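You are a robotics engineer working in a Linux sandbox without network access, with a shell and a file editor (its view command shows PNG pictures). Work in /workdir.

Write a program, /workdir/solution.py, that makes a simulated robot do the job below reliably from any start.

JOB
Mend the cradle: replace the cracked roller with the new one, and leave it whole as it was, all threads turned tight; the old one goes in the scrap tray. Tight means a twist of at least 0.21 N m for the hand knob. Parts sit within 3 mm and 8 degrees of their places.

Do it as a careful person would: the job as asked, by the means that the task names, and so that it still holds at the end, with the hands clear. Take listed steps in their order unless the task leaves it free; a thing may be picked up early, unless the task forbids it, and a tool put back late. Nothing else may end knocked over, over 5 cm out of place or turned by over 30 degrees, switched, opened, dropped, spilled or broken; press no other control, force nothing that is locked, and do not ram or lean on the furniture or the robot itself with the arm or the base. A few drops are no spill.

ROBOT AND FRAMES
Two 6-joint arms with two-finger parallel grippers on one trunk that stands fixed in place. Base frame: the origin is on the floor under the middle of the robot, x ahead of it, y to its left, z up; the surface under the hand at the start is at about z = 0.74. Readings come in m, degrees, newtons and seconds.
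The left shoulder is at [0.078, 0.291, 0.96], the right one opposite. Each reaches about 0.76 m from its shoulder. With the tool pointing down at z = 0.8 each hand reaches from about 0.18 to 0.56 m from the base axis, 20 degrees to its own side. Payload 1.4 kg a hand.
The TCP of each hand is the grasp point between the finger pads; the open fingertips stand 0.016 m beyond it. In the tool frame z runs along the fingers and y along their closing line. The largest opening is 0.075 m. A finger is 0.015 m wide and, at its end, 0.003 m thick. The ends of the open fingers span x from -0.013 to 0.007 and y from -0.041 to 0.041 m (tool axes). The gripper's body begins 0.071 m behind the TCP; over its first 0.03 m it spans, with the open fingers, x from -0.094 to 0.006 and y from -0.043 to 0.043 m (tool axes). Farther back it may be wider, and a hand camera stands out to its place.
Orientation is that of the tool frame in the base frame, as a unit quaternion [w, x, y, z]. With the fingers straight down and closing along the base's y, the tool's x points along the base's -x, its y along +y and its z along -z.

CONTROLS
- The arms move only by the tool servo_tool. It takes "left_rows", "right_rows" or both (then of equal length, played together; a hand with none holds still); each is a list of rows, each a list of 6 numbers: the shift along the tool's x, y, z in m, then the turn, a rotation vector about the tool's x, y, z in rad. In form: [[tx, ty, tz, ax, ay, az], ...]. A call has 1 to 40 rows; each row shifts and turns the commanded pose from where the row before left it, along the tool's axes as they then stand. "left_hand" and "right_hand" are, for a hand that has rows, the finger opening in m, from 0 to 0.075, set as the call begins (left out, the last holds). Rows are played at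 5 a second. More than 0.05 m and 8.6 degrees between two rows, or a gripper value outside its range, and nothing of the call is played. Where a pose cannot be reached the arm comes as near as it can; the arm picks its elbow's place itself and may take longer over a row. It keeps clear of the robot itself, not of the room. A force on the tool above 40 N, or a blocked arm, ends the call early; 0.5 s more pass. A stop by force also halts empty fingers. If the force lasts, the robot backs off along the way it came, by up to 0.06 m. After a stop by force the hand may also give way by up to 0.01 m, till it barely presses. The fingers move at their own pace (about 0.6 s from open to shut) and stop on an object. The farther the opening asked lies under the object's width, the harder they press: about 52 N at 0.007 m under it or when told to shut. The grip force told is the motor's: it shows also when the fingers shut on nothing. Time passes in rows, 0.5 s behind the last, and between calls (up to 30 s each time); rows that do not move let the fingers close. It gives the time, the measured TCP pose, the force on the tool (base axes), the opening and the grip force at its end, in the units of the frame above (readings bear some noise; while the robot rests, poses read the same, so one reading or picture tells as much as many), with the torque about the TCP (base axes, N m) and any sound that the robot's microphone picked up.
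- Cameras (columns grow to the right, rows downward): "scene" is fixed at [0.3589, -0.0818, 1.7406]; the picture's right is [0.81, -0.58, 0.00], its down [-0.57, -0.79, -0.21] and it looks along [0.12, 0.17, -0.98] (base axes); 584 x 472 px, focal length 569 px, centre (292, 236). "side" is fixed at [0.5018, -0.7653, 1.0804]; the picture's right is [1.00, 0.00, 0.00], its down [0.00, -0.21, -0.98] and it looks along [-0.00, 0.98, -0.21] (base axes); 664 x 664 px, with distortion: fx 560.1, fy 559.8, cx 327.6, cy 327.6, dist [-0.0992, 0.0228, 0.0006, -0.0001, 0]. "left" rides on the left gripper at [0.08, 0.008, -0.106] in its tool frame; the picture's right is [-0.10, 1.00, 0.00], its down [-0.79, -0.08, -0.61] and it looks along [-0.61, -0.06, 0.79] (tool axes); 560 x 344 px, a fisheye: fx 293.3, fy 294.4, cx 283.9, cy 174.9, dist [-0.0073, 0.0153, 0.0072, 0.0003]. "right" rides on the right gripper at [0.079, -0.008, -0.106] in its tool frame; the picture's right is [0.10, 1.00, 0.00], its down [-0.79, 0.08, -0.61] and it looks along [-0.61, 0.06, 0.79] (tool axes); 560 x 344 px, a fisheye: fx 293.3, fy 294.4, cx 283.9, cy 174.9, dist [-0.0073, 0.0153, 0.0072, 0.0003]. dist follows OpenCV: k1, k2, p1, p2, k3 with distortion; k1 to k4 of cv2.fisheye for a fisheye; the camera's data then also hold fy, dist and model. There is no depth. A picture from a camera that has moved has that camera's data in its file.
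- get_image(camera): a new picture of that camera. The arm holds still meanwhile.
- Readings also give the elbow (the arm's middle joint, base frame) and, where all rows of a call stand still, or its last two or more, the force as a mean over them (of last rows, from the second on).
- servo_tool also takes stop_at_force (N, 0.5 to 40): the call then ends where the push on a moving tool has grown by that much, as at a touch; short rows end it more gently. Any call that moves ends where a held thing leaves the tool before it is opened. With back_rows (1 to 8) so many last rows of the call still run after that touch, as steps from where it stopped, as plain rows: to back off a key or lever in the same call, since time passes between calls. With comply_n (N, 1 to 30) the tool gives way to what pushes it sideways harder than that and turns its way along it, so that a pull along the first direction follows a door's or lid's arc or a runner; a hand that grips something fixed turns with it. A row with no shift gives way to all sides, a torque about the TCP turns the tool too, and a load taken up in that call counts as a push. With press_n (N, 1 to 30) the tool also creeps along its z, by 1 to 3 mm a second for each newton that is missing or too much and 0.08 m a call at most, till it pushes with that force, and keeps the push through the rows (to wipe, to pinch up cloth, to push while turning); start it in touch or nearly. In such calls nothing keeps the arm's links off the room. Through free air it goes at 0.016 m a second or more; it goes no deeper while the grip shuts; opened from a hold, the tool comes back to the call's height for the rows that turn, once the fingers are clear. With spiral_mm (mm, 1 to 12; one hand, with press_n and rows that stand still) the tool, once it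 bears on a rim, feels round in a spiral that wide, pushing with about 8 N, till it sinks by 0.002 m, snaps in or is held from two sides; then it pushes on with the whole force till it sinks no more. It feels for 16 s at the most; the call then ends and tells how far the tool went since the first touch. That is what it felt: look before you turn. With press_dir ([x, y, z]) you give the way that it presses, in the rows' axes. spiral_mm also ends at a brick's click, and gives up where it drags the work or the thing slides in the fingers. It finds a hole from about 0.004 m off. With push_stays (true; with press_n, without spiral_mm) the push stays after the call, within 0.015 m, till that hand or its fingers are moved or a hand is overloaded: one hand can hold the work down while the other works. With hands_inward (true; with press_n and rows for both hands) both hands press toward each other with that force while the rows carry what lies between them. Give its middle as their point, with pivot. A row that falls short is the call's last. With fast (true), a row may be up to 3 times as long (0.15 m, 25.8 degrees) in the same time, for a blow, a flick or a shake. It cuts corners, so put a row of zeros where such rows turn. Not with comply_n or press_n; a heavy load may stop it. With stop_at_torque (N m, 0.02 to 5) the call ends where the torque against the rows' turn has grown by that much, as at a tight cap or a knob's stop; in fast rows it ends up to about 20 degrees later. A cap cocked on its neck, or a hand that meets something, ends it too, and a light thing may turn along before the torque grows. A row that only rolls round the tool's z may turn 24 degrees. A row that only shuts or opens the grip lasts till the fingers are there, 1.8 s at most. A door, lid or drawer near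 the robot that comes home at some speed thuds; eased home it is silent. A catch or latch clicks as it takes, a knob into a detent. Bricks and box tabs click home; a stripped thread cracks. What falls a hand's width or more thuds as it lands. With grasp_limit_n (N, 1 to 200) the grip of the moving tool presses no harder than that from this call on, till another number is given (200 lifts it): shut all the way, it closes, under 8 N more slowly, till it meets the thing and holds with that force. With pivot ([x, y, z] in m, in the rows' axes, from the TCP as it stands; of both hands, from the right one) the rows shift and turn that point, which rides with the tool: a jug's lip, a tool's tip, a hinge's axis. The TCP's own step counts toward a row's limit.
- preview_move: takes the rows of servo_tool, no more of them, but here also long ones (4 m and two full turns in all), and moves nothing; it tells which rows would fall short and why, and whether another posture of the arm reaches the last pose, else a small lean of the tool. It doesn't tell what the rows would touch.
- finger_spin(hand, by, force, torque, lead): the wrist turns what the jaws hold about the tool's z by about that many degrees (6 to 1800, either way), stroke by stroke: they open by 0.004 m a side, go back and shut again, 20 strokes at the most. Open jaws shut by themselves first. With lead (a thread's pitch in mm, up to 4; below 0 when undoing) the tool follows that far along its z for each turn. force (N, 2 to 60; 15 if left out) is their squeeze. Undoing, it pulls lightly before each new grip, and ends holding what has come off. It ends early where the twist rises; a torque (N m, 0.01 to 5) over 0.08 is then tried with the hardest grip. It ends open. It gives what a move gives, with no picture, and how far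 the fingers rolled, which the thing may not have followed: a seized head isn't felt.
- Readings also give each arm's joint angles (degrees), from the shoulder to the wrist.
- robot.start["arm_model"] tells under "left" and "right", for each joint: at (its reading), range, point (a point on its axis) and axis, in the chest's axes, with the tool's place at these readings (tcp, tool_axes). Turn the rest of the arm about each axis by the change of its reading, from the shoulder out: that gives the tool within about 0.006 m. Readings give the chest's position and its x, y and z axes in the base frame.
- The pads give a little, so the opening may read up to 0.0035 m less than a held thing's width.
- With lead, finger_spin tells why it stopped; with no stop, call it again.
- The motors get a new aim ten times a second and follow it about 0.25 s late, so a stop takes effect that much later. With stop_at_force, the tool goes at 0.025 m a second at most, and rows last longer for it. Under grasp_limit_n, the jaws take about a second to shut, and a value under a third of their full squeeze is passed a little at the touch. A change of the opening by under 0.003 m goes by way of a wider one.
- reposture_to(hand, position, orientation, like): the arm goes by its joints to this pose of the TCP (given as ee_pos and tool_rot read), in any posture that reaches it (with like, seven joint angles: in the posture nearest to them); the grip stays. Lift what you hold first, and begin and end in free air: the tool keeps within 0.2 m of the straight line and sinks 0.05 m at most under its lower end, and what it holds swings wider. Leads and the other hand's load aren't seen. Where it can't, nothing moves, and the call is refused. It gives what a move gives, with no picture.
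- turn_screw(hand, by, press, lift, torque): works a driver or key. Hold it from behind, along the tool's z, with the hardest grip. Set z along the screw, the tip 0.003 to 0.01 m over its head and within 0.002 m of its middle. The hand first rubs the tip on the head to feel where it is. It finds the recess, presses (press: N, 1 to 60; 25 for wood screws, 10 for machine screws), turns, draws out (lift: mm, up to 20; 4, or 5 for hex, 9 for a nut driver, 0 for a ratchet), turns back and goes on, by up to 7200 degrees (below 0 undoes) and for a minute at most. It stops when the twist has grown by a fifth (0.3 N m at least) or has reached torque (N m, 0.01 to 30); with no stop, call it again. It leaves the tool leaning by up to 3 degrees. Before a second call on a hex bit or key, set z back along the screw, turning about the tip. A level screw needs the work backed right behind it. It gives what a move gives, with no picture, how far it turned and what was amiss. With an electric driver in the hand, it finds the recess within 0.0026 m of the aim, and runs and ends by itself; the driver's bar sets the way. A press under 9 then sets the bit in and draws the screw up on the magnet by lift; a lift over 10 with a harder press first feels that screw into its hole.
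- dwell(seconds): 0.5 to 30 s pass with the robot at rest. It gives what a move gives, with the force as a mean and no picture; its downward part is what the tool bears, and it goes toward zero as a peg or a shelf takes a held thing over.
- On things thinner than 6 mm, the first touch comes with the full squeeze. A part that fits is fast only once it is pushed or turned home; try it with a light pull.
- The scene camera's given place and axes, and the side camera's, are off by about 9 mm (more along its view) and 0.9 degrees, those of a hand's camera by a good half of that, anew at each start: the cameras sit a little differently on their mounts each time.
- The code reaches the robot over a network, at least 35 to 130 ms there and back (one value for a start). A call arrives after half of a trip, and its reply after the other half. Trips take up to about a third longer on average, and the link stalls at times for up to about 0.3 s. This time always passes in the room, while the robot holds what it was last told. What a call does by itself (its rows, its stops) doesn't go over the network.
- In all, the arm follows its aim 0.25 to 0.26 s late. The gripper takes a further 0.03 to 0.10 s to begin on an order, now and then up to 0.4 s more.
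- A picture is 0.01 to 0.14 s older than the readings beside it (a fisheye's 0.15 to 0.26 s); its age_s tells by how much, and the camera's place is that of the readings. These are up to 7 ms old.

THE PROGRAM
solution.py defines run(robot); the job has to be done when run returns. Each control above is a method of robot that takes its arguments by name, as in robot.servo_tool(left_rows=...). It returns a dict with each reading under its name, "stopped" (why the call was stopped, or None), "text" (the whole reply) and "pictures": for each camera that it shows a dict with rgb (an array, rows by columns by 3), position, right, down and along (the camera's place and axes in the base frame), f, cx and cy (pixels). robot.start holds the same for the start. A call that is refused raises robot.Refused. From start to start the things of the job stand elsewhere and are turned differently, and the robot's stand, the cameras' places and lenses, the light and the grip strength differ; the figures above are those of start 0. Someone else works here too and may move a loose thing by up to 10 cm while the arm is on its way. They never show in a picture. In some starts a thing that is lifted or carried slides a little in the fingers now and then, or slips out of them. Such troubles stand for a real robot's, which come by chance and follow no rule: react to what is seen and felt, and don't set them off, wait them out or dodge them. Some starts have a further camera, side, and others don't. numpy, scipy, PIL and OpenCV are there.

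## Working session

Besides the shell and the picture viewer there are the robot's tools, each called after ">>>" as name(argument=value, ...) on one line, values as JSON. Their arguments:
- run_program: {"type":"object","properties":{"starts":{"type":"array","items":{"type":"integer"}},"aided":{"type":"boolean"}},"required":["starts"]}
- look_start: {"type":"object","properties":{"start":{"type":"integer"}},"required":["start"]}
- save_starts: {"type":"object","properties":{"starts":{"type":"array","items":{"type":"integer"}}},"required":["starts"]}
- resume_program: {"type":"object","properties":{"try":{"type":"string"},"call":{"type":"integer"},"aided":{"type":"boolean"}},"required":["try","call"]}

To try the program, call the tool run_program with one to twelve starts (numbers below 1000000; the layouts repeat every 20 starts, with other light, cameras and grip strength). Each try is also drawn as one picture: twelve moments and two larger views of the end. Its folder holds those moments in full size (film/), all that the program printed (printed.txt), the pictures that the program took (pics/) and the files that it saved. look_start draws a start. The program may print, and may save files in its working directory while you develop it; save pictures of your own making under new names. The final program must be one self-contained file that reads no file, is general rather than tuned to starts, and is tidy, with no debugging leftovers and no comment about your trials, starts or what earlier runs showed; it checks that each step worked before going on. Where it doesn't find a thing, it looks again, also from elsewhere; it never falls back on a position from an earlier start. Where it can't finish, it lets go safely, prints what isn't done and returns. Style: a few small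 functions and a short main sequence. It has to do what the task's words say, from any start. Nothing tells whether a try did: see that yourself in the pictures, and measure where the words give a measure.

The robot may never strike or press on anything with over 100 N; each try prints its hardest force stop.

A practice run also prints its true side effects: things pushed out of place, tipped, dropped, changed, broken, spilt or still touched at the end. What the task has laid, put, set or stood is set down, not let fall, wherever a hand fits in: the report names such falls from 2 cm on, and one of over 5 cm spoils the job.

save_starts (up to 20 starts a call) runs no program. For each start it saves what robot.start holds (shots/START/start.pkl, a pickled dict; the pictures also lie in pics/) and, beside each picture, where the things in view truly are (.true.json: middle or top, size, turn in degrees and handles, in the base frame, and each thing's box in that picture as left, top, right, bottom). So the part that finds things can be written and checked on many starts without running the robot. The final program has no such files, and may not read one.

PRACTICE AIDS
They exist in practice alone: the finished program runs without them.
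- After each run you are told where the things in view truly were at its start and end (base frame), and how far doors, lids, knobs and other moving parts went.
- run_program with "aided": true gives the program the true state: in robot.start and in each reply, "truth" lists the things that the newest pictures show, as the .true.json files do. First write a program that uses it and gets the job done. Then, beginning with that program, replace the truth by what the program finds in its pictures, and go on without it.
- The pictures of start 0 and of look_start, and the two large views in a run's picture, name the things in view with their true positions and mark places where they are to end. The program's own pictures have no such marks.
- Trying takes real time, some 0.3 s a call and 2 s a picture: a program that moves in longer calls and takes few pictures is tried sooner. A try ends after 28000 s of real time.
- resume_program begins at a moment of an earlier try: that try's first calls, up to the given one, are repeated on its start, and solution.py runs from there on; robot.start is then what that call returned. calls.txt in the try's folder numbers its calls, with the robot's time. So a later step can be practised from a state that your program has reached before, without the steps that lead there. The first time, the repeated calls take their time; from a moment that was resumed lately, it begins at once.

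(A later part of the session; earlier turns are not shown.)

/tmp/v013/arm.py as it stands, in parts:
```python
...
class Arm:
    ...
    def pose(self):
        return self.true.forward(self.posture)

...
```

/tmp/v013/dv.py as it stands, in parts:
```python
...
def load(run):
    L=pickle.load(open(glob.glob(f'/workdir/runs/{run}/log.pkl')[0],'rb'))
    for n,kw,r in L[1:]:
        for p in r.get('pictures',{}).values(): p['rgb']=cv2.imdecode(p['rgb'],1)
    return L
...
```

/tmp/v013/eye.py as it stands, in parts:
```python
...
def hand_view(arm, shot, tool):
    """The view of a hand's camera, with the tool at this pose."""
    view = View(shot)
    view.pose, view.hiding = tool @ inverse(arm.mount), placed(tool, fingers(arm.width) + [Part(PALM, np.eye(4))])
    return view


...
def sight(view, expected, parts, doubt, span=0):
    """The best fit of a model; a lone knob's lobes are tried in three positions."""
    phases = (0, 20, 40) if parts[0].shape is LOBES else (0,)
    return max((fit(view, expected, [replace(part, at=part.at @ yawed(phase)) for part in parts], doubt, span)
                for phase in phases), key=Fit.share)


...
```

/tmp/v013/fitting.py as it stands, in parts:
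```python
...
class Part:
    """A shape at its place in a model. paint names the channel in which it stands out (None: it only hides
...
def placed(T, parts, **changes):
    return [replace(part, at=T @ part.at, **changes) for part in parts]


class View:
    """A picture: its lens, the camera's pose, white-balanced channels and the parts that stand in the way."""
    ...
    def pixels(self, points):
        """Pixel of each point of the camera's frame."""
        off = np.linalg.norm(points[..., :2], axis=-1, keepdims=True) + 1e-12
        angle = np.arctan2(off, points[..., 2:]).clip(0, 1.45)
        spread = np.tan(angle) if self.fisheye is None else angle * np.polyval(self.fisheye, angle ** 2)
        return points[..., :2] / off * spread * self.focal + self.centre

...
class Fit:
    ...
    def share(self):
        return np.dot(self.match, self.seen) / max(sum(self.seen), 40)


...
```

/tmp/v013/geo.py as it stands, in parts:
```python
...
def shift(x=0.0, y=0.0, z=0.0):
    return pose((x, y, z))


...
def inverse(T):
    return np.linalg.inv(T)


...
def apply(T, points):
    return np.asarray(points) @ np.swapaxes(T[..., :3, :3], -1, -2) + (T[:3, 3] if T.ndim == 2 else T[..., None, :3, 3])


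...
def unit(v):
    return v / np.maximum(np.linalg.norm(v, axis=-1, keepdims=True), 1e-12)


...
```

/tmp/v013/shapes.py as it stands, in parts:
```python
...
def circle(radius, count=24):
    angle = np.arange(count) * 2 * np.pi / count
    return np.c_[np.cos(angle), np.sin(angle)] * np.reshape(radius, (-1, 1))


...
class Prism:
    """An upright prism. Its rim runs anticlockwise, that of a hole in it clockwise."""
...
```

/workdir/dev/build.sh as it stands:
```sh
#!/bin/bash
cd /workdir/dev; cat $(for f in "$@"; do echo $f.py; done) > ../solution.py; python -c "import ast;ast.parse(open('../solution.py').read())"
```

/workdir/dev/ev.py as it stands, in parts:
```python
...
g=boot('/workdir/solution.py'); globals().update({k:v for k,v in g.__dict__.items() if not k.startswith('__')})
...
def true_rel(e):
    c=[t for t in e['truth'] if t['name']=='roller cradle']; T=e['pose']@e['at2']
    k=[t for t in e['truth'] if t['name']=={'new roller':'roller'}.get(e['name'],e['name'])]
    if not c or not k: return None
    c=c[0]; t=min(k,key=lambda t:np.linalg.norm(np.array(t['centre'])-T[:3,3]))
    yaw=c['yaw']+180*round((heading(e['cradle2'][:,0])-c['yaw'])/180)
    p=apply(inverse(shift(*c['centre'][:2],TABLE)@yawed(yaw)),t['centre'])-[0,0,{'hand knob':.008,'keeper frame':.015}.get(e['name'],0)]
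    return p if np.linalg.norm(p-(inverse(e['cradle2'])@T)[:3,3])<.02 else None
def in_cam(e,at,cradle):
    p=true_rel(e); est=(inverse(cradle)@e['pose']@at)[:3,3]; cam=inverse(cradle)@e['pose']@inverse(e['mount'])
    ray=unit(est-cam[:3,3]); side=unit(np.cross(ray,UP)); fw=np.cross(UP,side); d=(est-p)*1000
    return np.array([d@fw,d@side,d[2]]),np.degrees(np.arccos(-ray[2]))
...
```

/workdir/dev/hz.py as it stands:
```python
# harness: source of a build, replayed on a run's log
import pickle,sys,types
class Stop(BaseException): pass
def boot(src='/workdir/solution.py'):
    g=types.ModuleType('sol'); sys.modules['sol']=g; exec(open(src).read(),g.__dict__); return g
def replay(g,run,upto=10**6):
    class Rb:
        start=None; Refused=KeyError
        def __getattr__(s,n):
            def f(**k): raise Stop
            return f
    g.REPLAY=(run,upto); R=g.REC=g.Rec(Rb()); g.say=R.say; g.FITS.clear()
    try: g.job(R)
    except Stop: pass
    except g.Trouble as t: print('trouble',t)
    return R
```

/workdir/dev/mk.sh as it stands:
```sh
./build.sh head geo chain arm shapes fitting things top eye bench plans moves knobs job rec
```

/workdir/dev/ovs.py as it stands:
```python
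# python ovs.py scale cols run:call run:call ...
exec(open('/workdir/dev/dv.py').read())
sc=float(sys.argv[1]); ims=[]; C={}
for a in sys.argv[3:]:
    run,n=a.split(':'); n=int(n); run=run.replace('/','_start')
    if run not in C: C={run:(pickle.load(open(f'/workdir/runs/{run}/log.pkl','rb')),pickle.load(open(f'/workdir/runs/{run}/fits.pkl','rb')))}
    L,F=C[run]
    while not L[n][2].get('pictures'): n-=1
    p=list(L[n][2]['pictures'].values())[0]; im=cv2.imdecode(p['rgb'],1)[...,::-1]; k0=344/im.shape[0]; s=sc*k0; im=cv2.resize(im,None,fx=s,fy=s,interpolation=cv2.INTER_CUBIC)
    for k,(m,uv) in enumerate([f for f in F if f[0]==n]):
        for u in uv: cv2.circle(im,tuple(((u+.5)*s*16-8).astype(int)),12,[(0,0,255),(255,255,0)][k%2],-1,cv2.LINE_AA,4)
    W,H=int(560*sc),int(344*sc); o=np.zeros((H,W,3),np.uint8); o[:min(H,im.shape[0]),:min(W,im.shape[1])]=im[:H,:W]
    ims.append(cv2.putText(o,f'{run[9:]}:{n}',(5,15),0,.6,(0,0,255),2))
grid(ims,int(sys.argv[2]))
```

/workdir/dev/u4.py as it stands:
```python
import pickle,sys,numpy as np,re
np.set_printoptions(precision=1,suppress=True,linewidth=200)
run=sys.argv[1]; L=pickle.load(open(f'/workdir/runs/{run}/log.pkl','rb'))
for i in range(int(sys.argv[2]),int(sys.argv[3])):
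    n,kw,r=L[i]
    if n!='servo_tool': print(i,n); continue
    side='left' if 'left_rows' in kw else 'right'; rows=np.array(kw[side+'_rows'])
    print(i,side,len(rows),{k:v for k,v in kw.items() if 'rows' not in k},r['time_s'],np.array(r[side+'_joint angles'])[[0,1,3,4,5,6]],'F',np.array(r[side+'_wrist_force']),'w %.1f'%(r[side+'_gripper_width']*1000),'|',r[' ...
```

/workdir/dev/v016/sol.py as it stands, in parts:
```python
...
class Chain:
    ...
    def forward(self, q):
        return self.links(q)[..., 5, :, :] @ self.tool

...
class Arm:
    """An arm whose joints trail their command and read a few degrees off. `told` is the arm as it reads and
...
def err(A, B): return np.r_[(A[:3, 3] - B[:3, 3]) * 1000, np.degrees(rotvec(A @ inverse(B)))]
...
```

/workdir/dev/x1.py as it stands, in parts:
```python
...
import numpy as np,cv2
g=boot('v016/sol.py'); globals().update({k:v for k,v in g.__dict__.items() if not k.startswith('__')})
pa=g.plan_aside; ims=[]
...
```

```bash
cd /workdir/dev; python u4.py 017_start14 2 42 0 | cut -c1-150; grep land ../runs/017_start14/notes.txt | head -36 | tr -s ' ' | tail -20
```

```text
2 left 26 {} 10.7 [ -8.9  60.6  28.   60.   71.7 -28.2] F [-3.7 -1.4 -0.7] w 75.2 | 
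3 left 7 {} 12.7 [ -8.1  61.5  28.9  60.6  71.9 -28.2] F [-4.3 -0.4 -0.7] w 75.2 | 
4 left 10 {} 15.3 [ -8.1  62.1  27.9  61.1  72.  -28. ] F [-4.  -0.1 -0.6] w 75.2 | 
5 left 10 {} 17.9 [ -7.9  62.1  28.5  59.9  72.3 -27.9] F [1.  1.  1.7] w 75.2 | 
6 left 9 {} 20.3 [ -8.   61.8  28.3  60.6  71.7 -27.9] F [0.  1.  1.3] w 75.2 | 
7 left 9 {} 22.8 [ -7.9  60.4  30.2  59.8  72.2 -28. ] F [-2.   0.4  1.1] w 75.2 | 
8 left 10 {} 25.4 [ -7.8  61.4  28.1  60.9  72.1 -27.8] F [-0.9  1.2  0.2] w 75.2 | 
9 left 9 {} 27.8 [ -7.9  61.4  29.2  60.5  72.1 -27.9] F [-4.2  0.4  0. ] w 75.2 | 
10 left 10 {} 30.4 [ -8.1  63.2  25.   62.9  71.9 -28.4] F [0.4 1.4 0.4] w 75.2 | 
11 left 9 {} 32.8 [ -7.8  59.9  31.   59.6  72.2 -27.7] F [-3.2 -0.7 -0.2] w 75.2 | 
12 left 16 {} 36.6 [ -8.1  61.2  29.2  60.5  71.9 -28.1] F [-2.5 -0.2  0.3] w 75.2 | 
13 left 16 {} 40.4 [ -7.8  64.5  22.9  63.6  72.1 -27.8] F [-0.8  0.   0.8] w 75.2 | 
14 left 16 {} 44.3 [ -8.1  65.4  21.7  63.5  72.  -28.2] F [-4.2 -0.2 -0.3] w 75.2 | 
15 left 16 {} 48.1 [ -7.8  59.7  31.7  59.1  72.3 -27.8] F [-2.1  0.7 -0.3] w 75.2 | 
16 left 16 {} 51.9 [ -7.8  61.6  29.   60.7  72.  -27.9] F [-5.  -0.2 -1.1] w 75.2 | 
17 left 16 {} 55.7 [ -7.9  60.9  31.   59.3  72.2 -27.8] F [0.9 0.3 1. ] w 75.2 | 
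18 left 16 {} 59.5 [ -7.9  60.7  29.3  60.2  72.1 -28. ] F [-1.3  0.   0.6] w 75.2 | 
19 left 16 {} 63.3 [ -8.2  61.6  29.2  60.1  71.9 -28.2] F [-4.  -0.3 -0.7] w 75.2 | 
20 left 16 {} 67.2 [ -8.1  62.   28.4  60.4  72.1 -28. ] F [-5.5 -1.4 -0.2] w 75.2 | 
21 left 24 {} 72.6 [ -7.9  61.8  27.7  61.   72.1 -28.1] F [-2.9  0.3 -0.5] w 75.2 | 
22 left 24 {} 78.0 [ -8.   61.4  29.6  60.1  72.1 -27.9] F [-1.9 -0.2  0.7] w 75.2 | 
23 left 24 {} 83.4 [ -8.2  61.9  27.6  60.9  71.7 -28.1] F [0.6 0.6 1.4] w 75.2 | 
24 left 24 {} 88.8 [ -8.2  60.3  30.7  59.6  71.8 -28.1] F [-2.4 -0.6 -0.6] w 75.2 | 
25 left 24 {} 94.2 [ -8.2  61.6  28.7  60.4  72.1 -28.2] F [1.  0.8 1.4] w 75.2 | 
26 left 24 {} 99.7 [ -8.3  61.2  29.2  60.5  71.7 -28.2] F [-3.9  0.3 -0.4] w 75.2 | 
27 left 24 {} 105.1 [ -8.2  60.9  29.8  60.   71.7 -28.4] F [-1.8  0.   0.8] w 75.2 | 
28 left 24 {} 110.5 [ -8.1  61.3  30.3  59.6  72.  -28.2] F [-2.8 -0.4 -1.9] w 75.2 | 
29 left 24 {} 115.9 [ -8.   62.   28.5  60.8  71.8 -28.1] F [-5.3 -1.1 -0.9] w 75.2 | 
30 left 40 {} 124.5 [ -8.1  62.   28.6  60.6  71.7 -28.2] F [-1.  -0.4 -0.5] w 75.2 | 
31 left 40 {} 133.2 [ -8.3  63.2  25.8  62.2  71.7 -28.4] F [-0.9  0.9  1. ] w 75.2 | 
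32 left 40 {} 141.8 [ -8.3  62.4  27.1  62.   71.8 -28.4] F [-5.7 -0.4 -0.4] w 75.2 | 
33 left 40 {} 150.4 [ -8.2  64.1  23.5  63.   71.7 -28.6] F [-1.5 -0.5  0.4] w 75.2 | 
34 left 40 {} 159.0 [ -8.4  62.7  26.7  60.9  71.5 -28.5] F [-2.5 -1.   0.1] w 75.2 | 
35 left 40 {} 167.6 [ -8.3  63.6  25.5  62.3  71.6 -28.7] F [1.1 1.1 0.9] w 75.2 | 
36 left 40 {} 176.2 [ -8.3  70.6   9.8  71.   71.5 -28.6] F [0.4 0.6 1.4] w 75.2 | 
37 left 5 {} 177.9 [ -8.3  70.6   9.8  71.   71.5 -28.6] F [1.6 1.5 0.9] w 75.2 | 
38 left 40 {} 186.5 [ -8.3  66.4  24.7  63.2  71.7 -28.7] F [ 5.2  1.4 -0.2] w 75.2 | 
39 left 40 {} 195.1 [ -8.4  64.5  22.3  64.1  71.2 -28.9] F [-4.2  0.5 -0.6] w 75.2 | 
40 left 10 {} 197.7 [ -8.3  64.6  22.2  64.   71.7 -28.8] F [-1.9 -0.5  0.5] w 75.2 | 
41 left 19 {} 202.1 [10.3 36.2 66.6 77.3 90.4 40.1] F [5.  0.3 1.8] w 75.2 | 
[19 63s] land [ -1.79 1.79 -14.38 -0.12 1.13 0.14] q3 29
[20 67s] land [ 0.07 1.49 -13.75 0. 1.24 0.31] q3 28
[21 73s] land [-1.43 2.09 -9.75 0.11 0.83 0.11] q3 28
[22 78s] land [ -2.61 2.14 -14.49 -0.09 1.57 0.33] q3 30
[23 83s] land [-0.59 2.1 -8.27 -0.24 0.81 0.18] q3 28
[24 89s] land [-1.92 1.89 -8.33 -0.17 0.89 0.17] q3 31
[25 94s] land [-1.45 3.17 -9.82 0.11 1. 0.32] q3 29
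[26 100s] land [ -3.08 1.92 -10.81 -0.24 1.2 0.14] q3 29
[27 105s] land [ -1.58 1.66 -10.9 -0.14 0.97 -0.1 ] q3 30
[28 110s] land [ -3.52 2.42 -15.52 -0.04 1.54 0.09] q3 30
[29 116s] land [ -2.3 1. -16.01 -0.27 1.64 -0.01] q3 29
[30 124s] land [ -2.32 2.7 -14.02 -0.31 1.54 -0.05] q3 29
[31 133s] land [ -2.1 2.45 -12.63 -0.22 1.45 -0.03] q3 26
[32 142s] land [ -3.91 3.36 -13.61 -0.2 1.87 0.09] q3 27
[33 150s] land [ 0.37 2.85 -10.3 -0.02 0.87 -0.26] q3 24
[34 159s] land [ 1.65 3.9 -9.92 -0.18 0.6 -0.05] q3 27
[35 168s] land [ -1.06 3.3 -15.3 -0.17 1.71 -0.29] q3 26
[37 178s] land [ -1.38 3.71 -11.7 -0.35 1.74 -0.29] q3 10
[38 186s] land [ -5.2 2.61 -42.05 -0.54 4.58 -0.27] q3 25
[40 198s] land [ 0.07 4.9 -8.4 0.06 1.06 -0.31] q3 22
```

```bash
cd /workdir/dev; ./mk.sh; cat > x2.py <<'E'
from ev import *
ims=[]
for run,n in (('016_start1',508),('016_start1',516),('016_start3',671),('016_start8',579),('016_start12',767),('016_start14',537)):
    e=min((e for e in D if e['run']==run and e['name']=='hand knob'),key=lambda e:abs(e['n']-n))
    s=dict(e['shot']); s['rgb']=cv2.imdecode(s['rgb'],1); v=View(s); K=e['mount']@e['at2']; c=v.pixels(apply(K,[0,0,.008])).astype(int)
    im=s['rgb'][c[1]-45:c[1]+35,c[0]-50:c[0]+50,::-1]; im=(255*(im/255.)**.55).astype(np.uint8); im=cv2.resize(im,None,fx=5,fy=5,interpolation=cv2.INTER_CUBIC); ims.append(im)
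cv2.imwrite('/workdir/v/a.png',np.vstack([np.hstack(ims[:3]),np.hstack(ims[3:])]))
E
python x2.py
```

```text
(no output)
```

View /workdir/v/a.png

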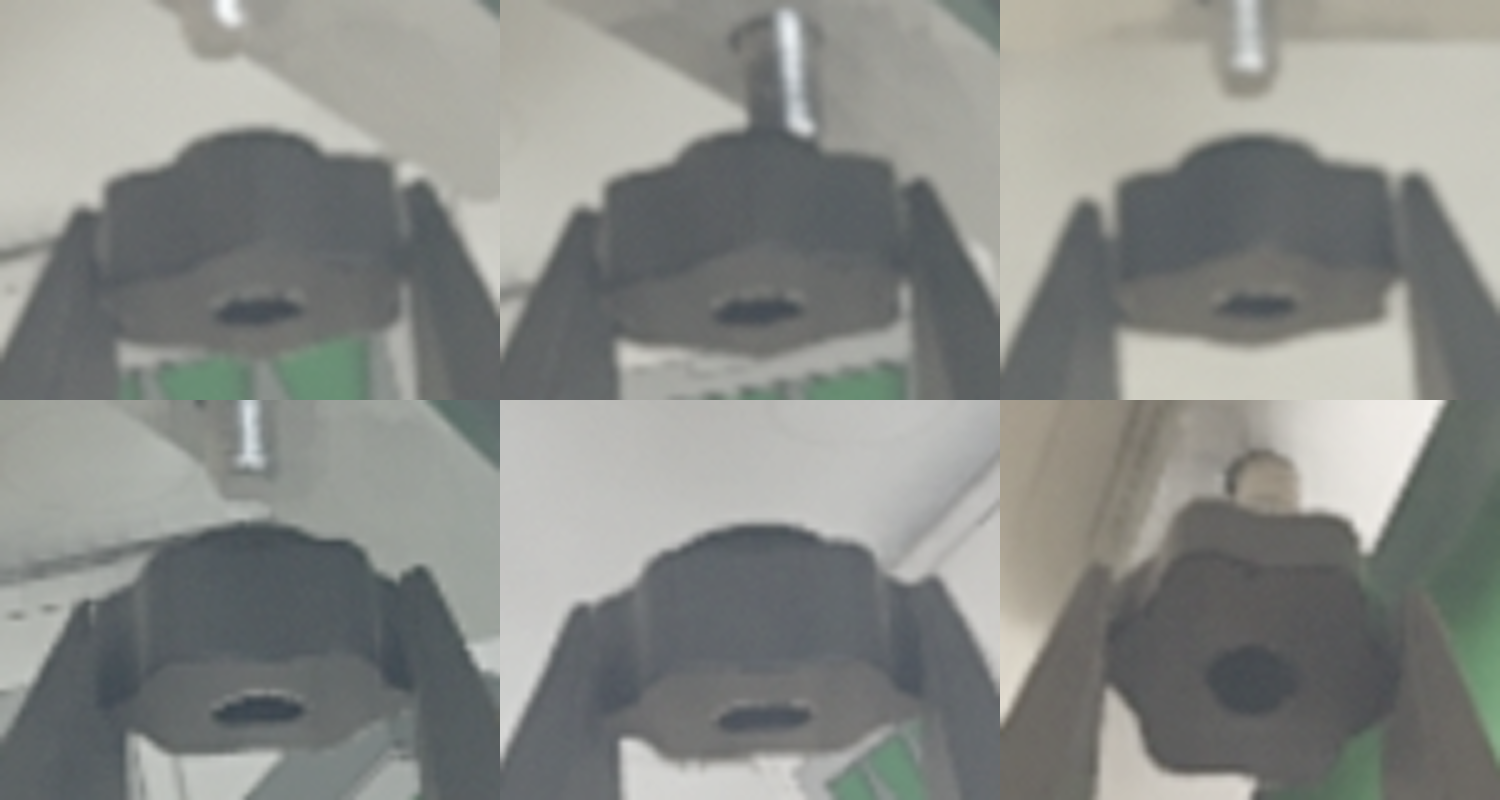

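```bash
cd /workdir/dev; cat > x3.py <<'E'
from ev import *
K=[e for e in D if e['name']=='hand knob' and true_rel(e) is not None]
K=[e for i,e in enumerate(K) if e['run']!='016_start1' or i%3==0]
class A: pass
V=[]
for e in K:
    a=A(); a.mount=e['mount']; a.width=e['width']; s=dict(e['shot']); s['rgb']=cv2.imdecode(s['rgb'],1); V.append(hand_view(a,s,e['pose']))
def test(hub,low,top,r,amp,it=3):
    L=Prism([circle(r + amp * np.cos(np.arange(36) * np.pi / 3), 36)], low, top, spacing=0.0015); g.LOBES=L
    parts=[Part(L,np.eye(4),'dark',(0,0,0,0,0,20)),Part(Prism([circle(hub,24)],0,low,spacing=.0015),np.eye(4),'dark')]
    out=[]
    for e,v in zip(K,V):
        at=e['at2']; d,view=in_cam(e,at,e['cradle2'])
        # start from the true depth
        cam=e['pose']@inverse(e['mount']); P=e['pose']@at; ray=unit(P[:3,3]-cam[:3,3]); s=np.sin(np.radians(view)); along=(d[0]*s-d[2]*np.cos(np.radians(view)))/1000
        at=inverse(e['pose'])@shift(*-along*ray)@P
        for _ in range(it):
            f=sight(v,e['pose'],placed(at,parts),(0.003,0.0007,0.003,2,4,1)); at=inverse(e['pose'])@f.pose@at
        d=in_cam(e,at,e['cradle2'])[0]; t=min((t for t in e['truth'] if t['name']=='hand knob'),key=lambda t:np.linalg.norm(np.array(t['centre'])-P[:3,3]))
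        R=(inverse(e['cradle2'])@e['pose']@at)
        out.append([view,*d,np.degrees(np.arccos(R[2,2])),t['tilt'],f.share()])
    o=np.array(out)
    print(hub,low,top,r,amp,*[f"| {m.sum()} mean {o[m,1:].mean(0).round(2)} sd {o[m,1:4].std(0).round(1)}" for m in (o[:,0]>50,o[:,0]<50)])
test(.0075,.0055,.016,.0145,.0013)
test(.008,.0055,.016,.0145,.0013)
test(.008,.005,.016,.0145,.0013)
test(.008,.006,.016,.0145,.0013)
test(.008,.005,.016,.0142,.0013)
test(.008,.005,.016,.0148,.0013)
test(.008,.005,.0157,.0145,.0013)
test(.008,.005,.016,.0145,.0016)
E
time python x3.py
```

```text
0.0075 0.0055 0.016 0.0145 0.0013 | 30 mean [ 2.65 -0.56 -1.6   2.96  2.63  0.87] sd [1.5 1.2 1.2] | 23 mean [ 0.57 -0.58  0.34  0.81  0.83  0.89] sd [0.6 0.8 0.9]
0.008 0.0055 0.016 0.0145 0.0013 | 30 mean [ 2.85 -0.56 -1.65  3.    2.63  0.85] sd [1.2 1.3 1.1] | 23 mean [ 0.57 -0.58  0.34  0.81  0.83  0.89] sd [0.6 0.8 0.9]
0.008 0.005 0.016 0.0145 0.0013 | 30 mean [ 3.02 -0.55 -1.58  2.71  2.63  0.86] sd [1.3 1.2 1.2] | 23 mean [ 1.11 -0.56 -0.31  1.01  0.83  0.89] sd [0.7 0.8 0.9]
0.008 0.006 0.016 0.0145 0.0013 | 30 mean [ 2.21 -0.48 -1.56  3.49  2.63  0.73] sd [1.3 1.3 1.1] | 23 mean [ 0.07 -0.59  0.94  0.91  0.83  0.89] sd [0.7 0.8 0.8]
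0.008 0.005 0.016 0.0142 0.0013 | 30 mean [ 1.67 -0.54 -1.09  2.89  2.63  0.87] sd [1.1 1.2 1.2] | 23 mean [-0.29 -0.57  1.66  1.15  0.83  0.88] sd [0.7 0.8 0.9]
0.008 0.005 0.016 0.0148 0.0013 | 30 mean [ 3.49 -0.51 -1.78  2.69  2.63  0.86] sd [1.5 1.2 1.2] | 23 mean [ 2.35 -0.55 -2.1   1.2   0.83  0.9 ] sd [0.6 0.8 1. ]
0.008 0.005 0.0157 0.0145 0.0013 | 30 mean [ 2.38 -0.58 -1.17  2.74  2.63  0.87] sd [1.3 1.2 1.2] | 23 mean [ 0.8  -0.57  0.37  0.84  0.83  0.89] sd [0.6 0.8 0.9]
0.008 0.005 0.016 0.0145 0.0016 | 30 mean [ 2.23 -0.54 -1.26  2.74  2.63  0.85] sd [1.1 1.2 1.1] | 23 mean [ 0.54 -0.57  0.21  1.88  0.83  0.9 ] sd [0.7 0.8 0.7]
real	0m56.255s
user	0m56.156s
sys	0m0.204s
```

```bash
cd /workdir/runs; g(){ grep -v -E " cal |find" $1/notes.txt | awk -F'[][ ]' "(\$2>=$2 && \$2<=$3)" | tr -s ' ' | cut -c1-150; }; grep -E "STEP|TROUBLE|strokes" 016_start13/notes.txt | head -20 | cut -c1-150; g 016_start13 185 206; cd ../dev; python u4.py 016_start13 196 207 0 | cut -c1-220
```

```text
[0 0s] STEP get_ready
[28 82s] STEP lay_new_roller_ready
[28 82s] STEP unscrew
[28 82s]    strokes right 45 15.0 75.0
[203 396s] TROUBLE the right arm stopped in row 22 (right hand): the force on the tool passed its limit at 43 N (the readings are from after the stop)
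[203 396s] STEP unscrew
[207 404s] TROUBLE the right arm stopped in row 7 (right hand): the force on the tool passed its limit at 42 N (the readings are from after the stop);
[207 404s] STEP unscrew
[211 412s] TROUBLE the right arm stopped in row 7 (right hand): the force on the tool passed its limit at 40 N (the readings are from after the stop);
[211 412s] STEP unscrew
[214 417s] TROUBLE the right arm stopped in row 6 (right hand): the force on the tool passed its limit at 43 N (the readings are from after the stop);
[214 417s] STEP unscrew
[217 422s] TROUBLE the right arm stopped in row 6 (right hand): the force on the tool passed its limit at 50 N (the readings are from after the stop);
[186 366s] land [ 0.36 0.69 -0.32 0.04 -0.15 0.19] q3 72
[188 369s] stroke 0.0309 [-14.11 -3.39 -20.15 -2.41 4.37 -1.3 ] true [0.2 0.4 6. ] yaw 67 tilt 0
[191 375s] land [ 0.22 -0.18 1.93 -0.05 -0.03 0.09] q3 72
[193 378s] stroke 0.0308 [-12.69 -3.48 -14.81 -2.63 4.23 -2.41] true [0.2 0.4 6. ] yaw -74 tilt 0
[196 384s] land [ 0.48 0.1 0.78 0.13 -0.03 -0.06] q3 72
[198 387s] stroke 0.0295 [-12.6 -3.33 -16.28 -2.35 4.36 -2.5 ] true [0.2 0.4 6. ] yaw -40 tilt 0
[199 388s] pull 18.0
[201 389s] hand hand knob 0.82 65 [ 0.76 -0.08 0.85 -0.2 -0.84 0.03]
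[201 389s] plan put the hand knob aside 2.5
[201 389s] travel right [861.59 0. 25. ] [ 573.59 -179.92 789.59]
[202 395s] STOP stopped in row 22 (right hand): the force on the tool passed its limit at 43 N (the readings are from after the stop); the commanded p
[203 396s] TROUBLE the right arm stopped in row 22 (right hand): the force on the tool passed its limit at 43 N (the readings are from after the stop)
[203 396s] STEP unscrew
[204 398s] plan put the hand knob aside 2.0
[204 398s] travel right [837.59 0. 25. ] [ 513.59 -159.92 789.59]
[205 402s] arrived [-6.43 1.8 30.01 0.06 0.05 -0.8 ]
[206 404s] STOP stopped in row 7 (right hand): the force on the tool passed its limit at 42 N (the readings are from after the stop); the commanded po
196 right 7 {} 383.6 [28.5 53.6 71.9 13.7 99.1 10.3] F [0.2 0.6 1.1] w 49.7 | 
197 right 2 {'right_hand': 0} 384.8 [28.5 53.7 71.9 13.7 99.2 10.4] F [-0.5 -0.8  4.2] w 29.8 | 
198 right 6 {'fast': True} 386.6 [ 19.4  70.5  38.4  49.   55.9 -43.1] F [-8.  -1.5 -2.2] w 29.5 | 
199 right 4 {} 388.0 [ 19.2  71.   34.5  49.4  54.5 -44.8] F [ 9.2  3.7 -4.4] w 29.8 | 
200 right 4 {} 389.4 [ 19.2  73.6  29.3  52.   54.6 -44.8] F [ 2.3  1.2 -2.1] w 29.8 | 
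201 get_image
202 right 26 {} 394.9 [ 19.1  34.5 102.6   3.5  94.4  12.7] F [-5.4 -1.6 -1.2] w 29.1 | 
203 reposture_to
204 right 7 {} 397.8 [ 19.   34.4 102.8   8.5  94.2  12.4] F [  4.6   2.8 -13.7] w 29.0 | 
205 right 15 {} 401.7 [ 21.8  29.4 115.6  -3.2 105.4  17.3] F [-19.6  -4.   27.6] w 28.4 | 
206 right 10 {} 403.5 [ 21.7  29.  115.9  -3.6 104.5  16.1] F [-3.5 -1.2  3.8] w 28.4 | 
```

```bash
cd /workdir/runs; g(){ grep -v -E " cal |find" $1/notes.txt | awk -F'[][ ]' "(\$2>=$2 && \$2<=$3)" | tr -s ' ' | cut -c1-150; }; g 016_start13 0 50 | grep -v travel; grep -E "stroke |pull" 016_start13/notes.txt | tr -s ' ' | cut -c1-110| tail -12 | head -9; cd ../dev; python ovs.py 1.2 2 016/13:32 016/13:201; cp ../v/a.png ../v/b.png
```

```text
[0 0s] STEP get_ready
[15 44s] calib left 6 1.6 [-0.57 -0.58 0.65 -2.38 -1.83 2.03] [21.29 -3.26 -1.13]
[28 82s] calib right 6 1.3 [0.73 0.2 1.57 1.82 0.15 1.18] [-3.55 1.86 -6.75]
[28 82s] plan put the keeper frame aside 2.9
[28 82s] STEP lay_new_roller_ready
[28 82s] direct 3.5
[28 82s] STEP unscrew
[28 82s] plan turn the hand knob 6.2
[28 82s] strokes right 45 15.0 75.0
[30 90s] look cradle 0.79 395 [ 1.83 0.24 -1.75 -0.25 0.02 -0.26]
[31 92s] land [-1.65 -0.57 -3.61 0.16 0.69 -0.41] q3 77
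[32 92s] look cradle 0.84 296 [ 0.54 -0.31 1.62 -0. -0.05 0.02]
[33 95s] land [-1.27 -0.29 -1.57 0.13 0.23 -0.11] q3 70
[36 100s] land [-0.41 -0.26 -0.94 -0.05 0.23 0.08] q3 72
[38 103s] stroke 0.0303 [-12.59 -3.71 -16.62 -2.76 4.03 -2.26] true [0.2 0.4 0. ] yaw 56 tilt 0
[41 108s] land [ 0.46 0.67 0.77 -0.1 -0.09 0.01] q3 72
[43 112s] stroke 0.0308 [-11.76 -3. -14.96 -2.31 3.66 -2.26] true [0.2 0.4 0. ] yaw -76 tilt 0
[46 118s] land [-0.79 -0.26 -0.65 -0.08 0.08 -0.01] q3 73
[48 121s] stroke 0.0307 [-13.11 -4.3 -16.43 -2.99 4.19 -2.18] true [0.2 0.4 1. ] yaw -25 tilt 0
[148 299s] stroke 0.0306 [-11.83 -2.53 -14.69 -2.34 3.6 -1.96] true [0.2 0.4 4. ] yaw -20 tilt 0
[153 308s] stroke 0.029 [-12.55 -2.8 -15.86 -2.37 4.26 -2.29] true [0.2 0.4 4. ] yaw 41 tilt 0
[158 316s] stroke 0.03 [-14.91 -6.01 -21.07 -3.06 4.56 -1.32] true [0.2 0.4 5. ] yaw -82 tilt 0
[163 325s] stroke 0.031 [-11.87 -2.12 -15.22 -2.25 3.92 -2.22] true [0.2 0.4 5. ] yaw -27 tilt 0
[168 333s] stroke 0.0309 [-12.75 -4.56 -18.42 -2.69 4.21 -2.23] true [0.2 0.4 5. ] yaw 28 tilt 0
[173 342s] stroke 0.0293 [-12.39 -2.91 -14.88 -1.8 4.36 -2.18] true [0.2 0.4 5. ] yaw 85 tilt 0
[178 351s] stroke 0.03 [-14.15 -4.13 -20.48 -2.41 4.33 -1.31] true [0.2 0.4 5. ] yaw -37 tilt 0
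[183 360s] stroke 0.0301 [-12.61 -5.15 -17.71 -2.8 3.99 -2.34] true [0.2 0.4 6. ] yaw 7 tilt 0
[188 369s] stroke 0.0309 [-14.11 -3.39 -20.15 -2.41 4.37 -1.3 ] true [0.2 0.4 6. ] yaw 67 tilt 0
```

View /workdir/v/b.png

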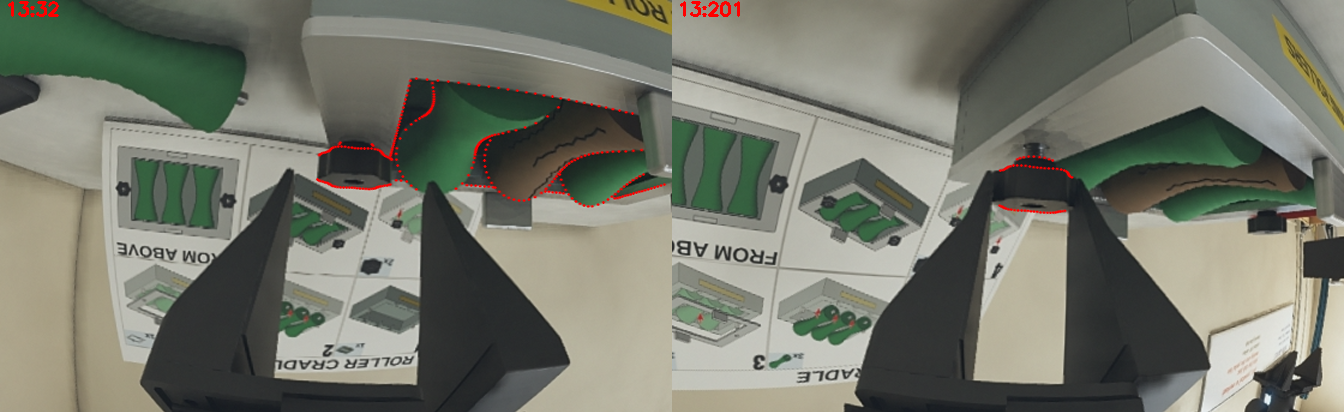

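View /workdir/runs/016_start13/film.png

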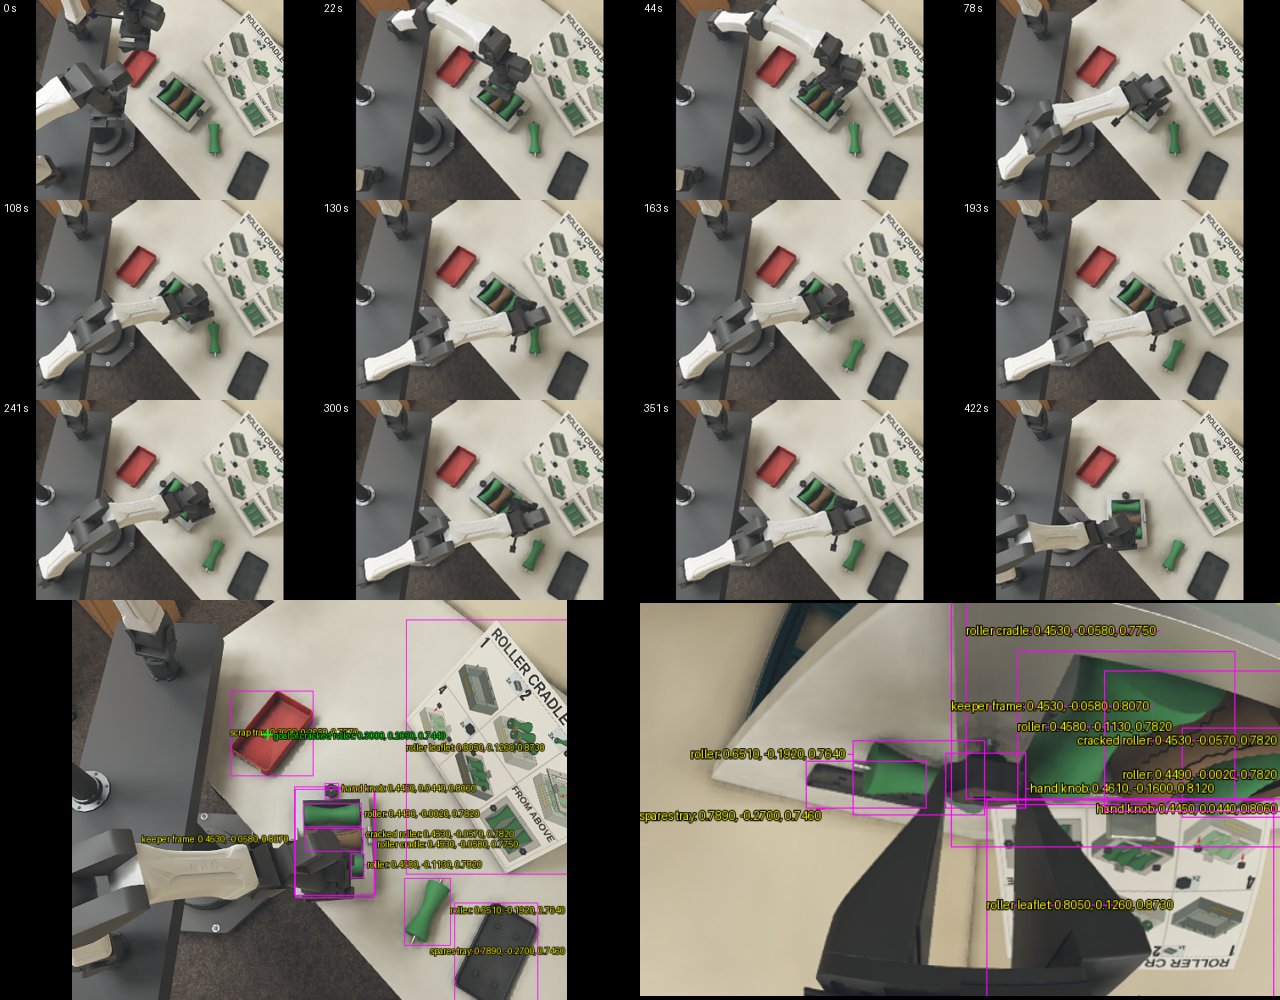

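```bash
cd /workdir/dev; cat > tr.py <<'E'
import pickle,sys
L=pickle.load(open(f'/workdir/runs/{sys.argv[1]}/log.pkl','rb'))
for i in map(int,sys.argv[3:]):
    print(i,L[i][0],[(t['centre'],t['yaw'],t['tilt'],t['foot_top_z']) for t in L[i][2].get('truth',[]) if any(n in t['name'] for n in sys.argv[2].split(','))])
E
python tr.py 016_start13 cradle,knob 32 37 38 39 40 41 196 197 198 199 200 201; python u4.py 016_start13 36 44 0 | cut -c1-200; cd ../runs; for d in 016_start{0,1,3,7,8,9,11,12,14,17}; do grep -E "strokes" $d/notes.txt | head -2 | tr -s ' \n' ' '; grep -E "pull" $d/notes.txt | awk '{printf "%s ",$4}'; echo; grep -E "stroke 0.0" $d/notes.txt | tr -s ' ' | sed -e 's/true.*//' | awk 'NR==3{print} {l=$0} END{print l}'; done
```

```text
32 get_image [([0.511, 0.034, 0.775], -38.0, 0, [0.74, 0.811]), ([0.431, 0.098, 0.806], -38.0, 0, [0.798, 0.814]), ([0.591, -0.029, 0.806], -38.0, 0, [0.798, 0.814])]
37 servo_tool [([0.511, 0.034, 0.775], -38.0, 0, [0.74, 0.811]), ([0.431, 0.098, 0.806], -38.0, 0, [0.798, 0.814]), ([0.591, -0.029, 0.806], -39.0, 0, [0.798, 0.814])]
38 servo_tool [([0.511, 0.034, 0.775], -38.0, 0, [0.74, 0.811]), ([0.431, 0.098, 0.806], -38.0, 0, [0.798, 0.814]), ([0.591, -0.029, 0.806], 18.0, 0, [0.798, 0.814])]
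39 servo_tool [([0.511, 0.034, 0.775], -38.0, 0, [0.74, 0.811]), ([0.431, 0.098, 0.806], -38.0, 0, [0.798, 0.814]), ([0.591, -0.029, 0.806], 19.0, 0, [0.798, 0.814])]
40 servo_tool [([0.511, 0.034, 0.775], -38.0, 0, [0.74, 0.811]), ([0.431, 0.098, 0.806], -38.0, 0, [0.798, 0.814]), ([0.591, -0.029, 0.806], 9.0, 0, [0.798, 0.814])]
41 servo_tool [([0.511, 0.034, 0.775], -38.0, 0, [0.74, 0.811]), ([0.431, 0.098, 0.806], -38.0, 0, [0.798, 0.814]), ([0.591, -0.029, 0.806], 9.0, 0, [0.798, 0.814])]
196 servo_tool [([0.511, 0.034, 0.775], -38.0, 0, [0.74, 0.811]), ([0.431, 0.098, 0.806], -38.0, 0, [0.798, 0.814]), ([0.591, -0.029, 0.812], -134.0, 0, [0.804, 0.82])]
197 servo_tool [([0.511, 0.034, 0.775], -38.0, 0, [0.74, 0.811]), ([0.431, 0.098, 0.806], -38.0, 0, [0.798, 0.814]), ([0.591, -0.029, 0.812], -134.0, 0, [0.804, 0.82])]
198 servo_tool [([0.511, 0.034, 0.775], -38.0, 0, [0.74, 0.811]), ([0.431, 0.098, 0.806], -38.0, 0, [0.798, 0.814]), ([0.591, -0.029, 0.812], -78.0, 0, [0.804, 0.82])]
199 servo_tool [([0.511, 0.034, 0.775], -38.0, 0, [0.74, 0.811]), ([0.431, 0.098, 0.806], -38.0, 0, [0.798, 0.814]), ([0.591, -0.029, 0.812], -76.0, 0, [0.804, 0.82])]
200 servo_tool [([0.511, 0.034, 0.775], -38.0, 0, [0.74, 0.811]), ([0.431, 0.098, 0.806], -38.0, 0, [0.798, 0.814]), ([0.591, -0.029, 0.812], -76.0, 0, [0.804, 0.82])]
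201 get_image [([0.511, 0.034, 0.775], -38.0, 0, [0.74, 0.811]), ([0.431, 0.098, 0.806], -38.0, 0, [0.798, 0.814]), ([0.591, -0.029, 0.812], -77.0, 0, [0.804, 0.82])]
36 right 7 {} 99.9 [28.5 54.3 72.4 12.8 99.  10.2] F [ 1.2 -1.   1.5] w 50.1 | 
37 right 2 {'right_hand': 0} 101.1 [28.5 54.3 72.4 12.8 99.1 10.4] F [-0.5 -1.3  2.4] w 30.6 | 
38 right 6 {'fast': True} 102.9 [ 19.5  70.7  39.6  47.8  56.3 -43.5] F [-6.7 -1.2 -1.4] w 30.3 | 
39 right 2 {'right_hand': 0.05} 104.1 [ 19.1  71.8  36.6  48.7  54.2 -46.5] F [ 2.4  1.1 -0.7] w 50.4 | 
40 right 9 {'fast': True} 106.5 [28.7 53.4 71.6 13.6 97.8  8.6] F [-4.3 -2.8  0.9] w 50.4 | 
41 right 7 {} 108.5 [28.6 54.3 72.2 12.8 99.3 10.2] F [ 0.2 -0.9  2.3] w 50.4 | 
42 right 2 {'right_hand': 0} 110.1 [28.7 54.3 72.3 12.8 99.6 10.4] F [-1.3 -2.   3.9] w 30.8 | 
43 right 6 {'fast': True} 111.9 [ 19.5  70.2  40.5  47.   56.  -43.4] F [-4.5 -0.4 -1.2] w 30.8 | 


[28 82s] strokes left 35 -85.0 35.0 [153 357s] strokes left 0 -125.0 55.0 1.6 1.7 14.9 0.0 9.0 
[51 141s] stroke 0.0297 [-1.81 -0.83 1.35 -0.89 1.51 -2.62] 
[220 503s] stroke 0.0291 [-1.23 -1.18 -0.48 -0.75 -0.03 -3.14] 
[81 205s] strokes left 35 -55.0 5.0 [306 615s] strokes left 0 -125.0 55.0 2.1 2.2 2.0 2.1 7.2 0.2 0.5 6.2 
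[108 266s] stroke 0.0301 [-0. -0.42 5.21 -0.01 0.25 -3.19] 
[382 773s] stroke 0.0306 [-2.3 -1.75 0.81 -0.4 0.26 -3.2 ] 
[15 43s] strokes right 5 -125.0 55.0 [102 228s] strokes right 0 -100.0 80.0 0.0 0.2 5.7 0.0 0.0 6.5 
[35 87s] stroke 0.0305 [-1.61 -0.44 1.1 -0.34 0.41 -3.32] 
[176 383s] stroke 0.0307 [-0.81 0.17 0.57 -0.69 -0.18 -2.54] 
[28 79s] strokes left 35 -90.0 30.0 [166 389s] strokes left 0 -125.0 55.0 -0.6 -1.2 14.6 0.2 0.4 9.5 
[50 139s] stroke 0.0287 [-0.43 -1.4 0.36 -0.77 1.46 -2.93] 
[244 550s] stroke 0.0296 [ 0.97 1.57 0.91 -0.8 0.36 -2.26] 
[28 82s] strokes right 40 5.0 65.0 [48 126s] strokes right 40 5.0 65.0 -0.2 0.1 -0.0 -0.2 3.9 4.7 0.1 0.1 6.0 
[58 150s] stroke 0.031 [ 0.28 1.14 -0.97 -0.4 -0.15 -2.33] 
[370 780s] stroke 0.0296 [-2.06 -2.57 -0.51 -0.91 -0.1 -3.01] 
[28 80s] strokes right 40 -10.0 50.0 [257 506s] strokes left 0 -125.0 55.0 1.4 1.7 2.0 1.6 24.0 0.2 -0.0 4.3 
[49 122s] stroke 0.0296 [-0.92 -0.7 -1.71 -0.2 -0.16 -1.78] 
[334 678s] stroke 0.0306 [-0.8 -1.6 -1.45 -0.68 0.15 -3.02] 
[51 138s] strokes left 35 -60.0 0.0 [268 522s] strokes left 0 -125.0 55.0 2.1 1.6 1.6 2.0 6.2 0.3 0.5 5.4 
[72 182s] stroke 0.0304 [-1.92 0.58 -0.97 -0.14 0.58 -1.09] 
[343 677s] stroke 0.0288 [ 1.11 -0.83 0.2 -1.04 0.2 -1.23] 
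[30 92s] strokes right 0 -110.0 70.0 [116 272s] strokes right 0 -95.0 85.0 1.1 0.3 7.3 0.9 8.0 
[50 137s] stroke 0.0307 [-1.94 1.51 0.65 -0.69 0.12 -3.17] 
[183 420s] stroke 0.0293 [-0.58 0.71 -0.17 0.07 -0.42 -2.56] 
[41 120s] strokes right 30 -40.0 80.0 [154 356s] strokes right 0 -65.0 115.0 0.9 12.2 0.5 0.3 6.8 
[62 168s] stroke 0.0294 [-0.5 1.8 -3.83 -0.21 0.82 -2.36] 
[228 508s] stroke 0.0287 [-0.21 -0.21 1.78 -0.11 -0.7 -2.14] 
```

```bash
cd /workdir/dev; cat > x4.py <<'E'
from hz import *
import numpy as np,cv2
g=boot('v016/sol.py'); globals().update({k:v for k,v in g.__dict__.items() if not k.startswith('__')})
pl=g.Arm.play; a,b=int(sys.argv[2]),int(sys.argv[3])
def spy(s,aims,*x,**k):
    n=g.REC.n+1
    try: pl(s,aims,*x,**k)
    finally:
        if a<=n<=b:
            print(n,'off',np.degrees(s.offset).round(1)); print(np.degrees(aims).round(1)[-7:]); print('  q',np.degrees(s.q).round(1),'aim-read',err(s.told.forward(s.aim),s.reading).round(1)); print([l for l in g.REC.log[n][2]['text'].split('\n') if 'reach' in l or 'longer' in l])
g.Arm.play=spy
try: replay(g,sys.argv[1],b+1)
except Exception as e: print(repr(e))
E
python x4.py 016_start13 38 39; python x4.py 016_start9 43 44
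```

```text
38 off [ 0.1 -0.2 -0.4  0.1  0.2 -0.4]
[[ 27.7  52.   73.2  11.5  97.9   8.8]
 [ 25.1  51.4  74.3  10.2  85.5  -4. ]
 [ 22.5  57.3  68.2  17.3  73.3 -16.8]
 [ 20.3  61.8  58.5  27.7  62.1 -31. ]
 [ 18.6  71.9  37.2  47.5  52.9 -47.4]]
  q [ 19.5  70.7  39.6  47.8  56.3 -43.6] aim-read [ 9.9  1.3  5.1  3.  -2.9  3.1]
[]
39 off [ 0.1 -0.2 -0.4  0.1  0.2 -0.4]
[[ 18.6  71.9  37.2  47.5  52.9 -47.4]
 [ 18.6  71.9  37.2  47.5  52.9 -47.4]]
  q [ 19.1  71.8  36.6  48.7  54.2 -46.5] aim-read [ 2.8 -1.6 -1.6  1.2 -0.6  0.6]
[]
43 off [ 0.1  0.  -0.7  0.3 -0.2 -0.2]
[[ 33.8  62.7  48.   29.1 107.2  24.7]
 [ 31.8  59.1  55.2  22.3  96.6  10.7]
 [ 29.6  58.5  56.5  21.1  85.7  -2.5]
 [ 27.5  65.   49.6  28.3  74.9 -16. ]
 [ 25.7  71.2  36.5  39.9  65.  -30.4]]
  q [ 26.5  68.1  40.9  35.9  68.5 -26.4] aim-read [ -2.1  -3.2 -10.2   0.3   1.4   4.2]
[]
44 off [ 0.1  0.  -0.7  0.3 -0.2 -0.2]
[[ 25.7  71.2  36.5  39.9  65.  -30.4]
 [ 25.7  71.2  36.5  39.9  65.  -30.4]]
  q [ 26.5  68.2  40.7  36.1  67.1 -28.4] aim-read [ 1.4  1.   3.4  0.2 -0.4  0.2]
["right hand out of reach, approached as far as the arm can: row 1 (row 1: the arm can't take that pose from this posture; short by 0.0 m and 3.0 degrees)"]
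```

```bash
cd /workdir/dev; python - <<'E'
import pickle,numpy as np
L=pickle.load(open('/workdir/runs/016_start13/log.pkl','rb'))
for i in (36,37,38,39,196,197,198,199,200):
    r=L[i][2]; print(i,r['right_ee_pos'],r['right_tool_rot'],r['right_finger_force'],r['right_wrist_torque'], [l for l in r['text'].split('\n') if 'sound' in l or 'heard' in l])
E
grep -E "^\[(198|199|200|201) " ../runs/016_start13/notes.txt | cut -c1-200; sed -n 1,3p ../runs/016_start13/calls.txt; ls ../runs/016_start13/film
```

```text
36 [0.5866, -0.035, 0.8052] [0.35, -0.122, 0.928, 0.044] 0.0 [0.0, 0.06, 0.06] []
37 [0.5866, -0.0348, 0.8051] [0.35, -0.12, 0.928, 0.045] 51.1 [0.2, 0.14, 0.12] []
38 [0.5803, -0.0446, 0.794] [0.237, -0.539, 0.772, 0.241] 51.4 [-0.28, 0.0, -0.04] []
39 [0.5874, -0.0417, 0.8007] [0.255, -0.557, 0.751, 0.248] 0.2 [-0.04, 0.04, -0.04] []
196 [0.5876, -0.0345, 0.8135] [0.352, -0.12, 0.927, 0.045] 0.0 [-0.01, 0.08, 0.05] []
197 [0.5876, -0.0344, 0.8132] [0.352, -0.12, 0.927, 0.045] 50.7 [0.0, 0.1, 0.05] []
198 [0.5803, -0.044, 0.801] [0.237, -0.535, 0.774, 0.244] 50.7 [-0.22, 0.06, -0.07] []
199 [0.5937, -0.0389, 0.8189] [0.268, -0.549, 0.753, 0.245] 50.4 [0.08, 0.12, 0.02] []
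200 [0.5971, -0.0378, 0.8184] [0.267, -0.548, 0.754, 0.244] 49.7 [0.09, 0.19, 0.05] []
[198 387s]    stroke 0.0295 [-12.6   -3.33 -16.28  -2.35   4.36  -2.5 ] true [0.2 0.4 6. ] yaw -40 tilt 0
[199 388s]    pull 18.0
[201 389s]    hand hand knob 0.82 65 [ 0.76 -0.08  0.85 -0.2  -0.84  0.03]
[201 389s]    plan put the hand knob aside 2.5
[201 389s]    travel right [861.59   0.    25.  ] [ 573.59 -179.92  789.59]
1 5.2 s servo_tool
2 10.6 s servo_tool
3 10.7 s get_image
00_0s.png
01_22s.png
02_44s.png
03_78s.png
04_108s.png
05_130s.png
06_163s.png
07_193s.png
08_241s.png
09_300s.png
10_351s.png
11_422s.png
```

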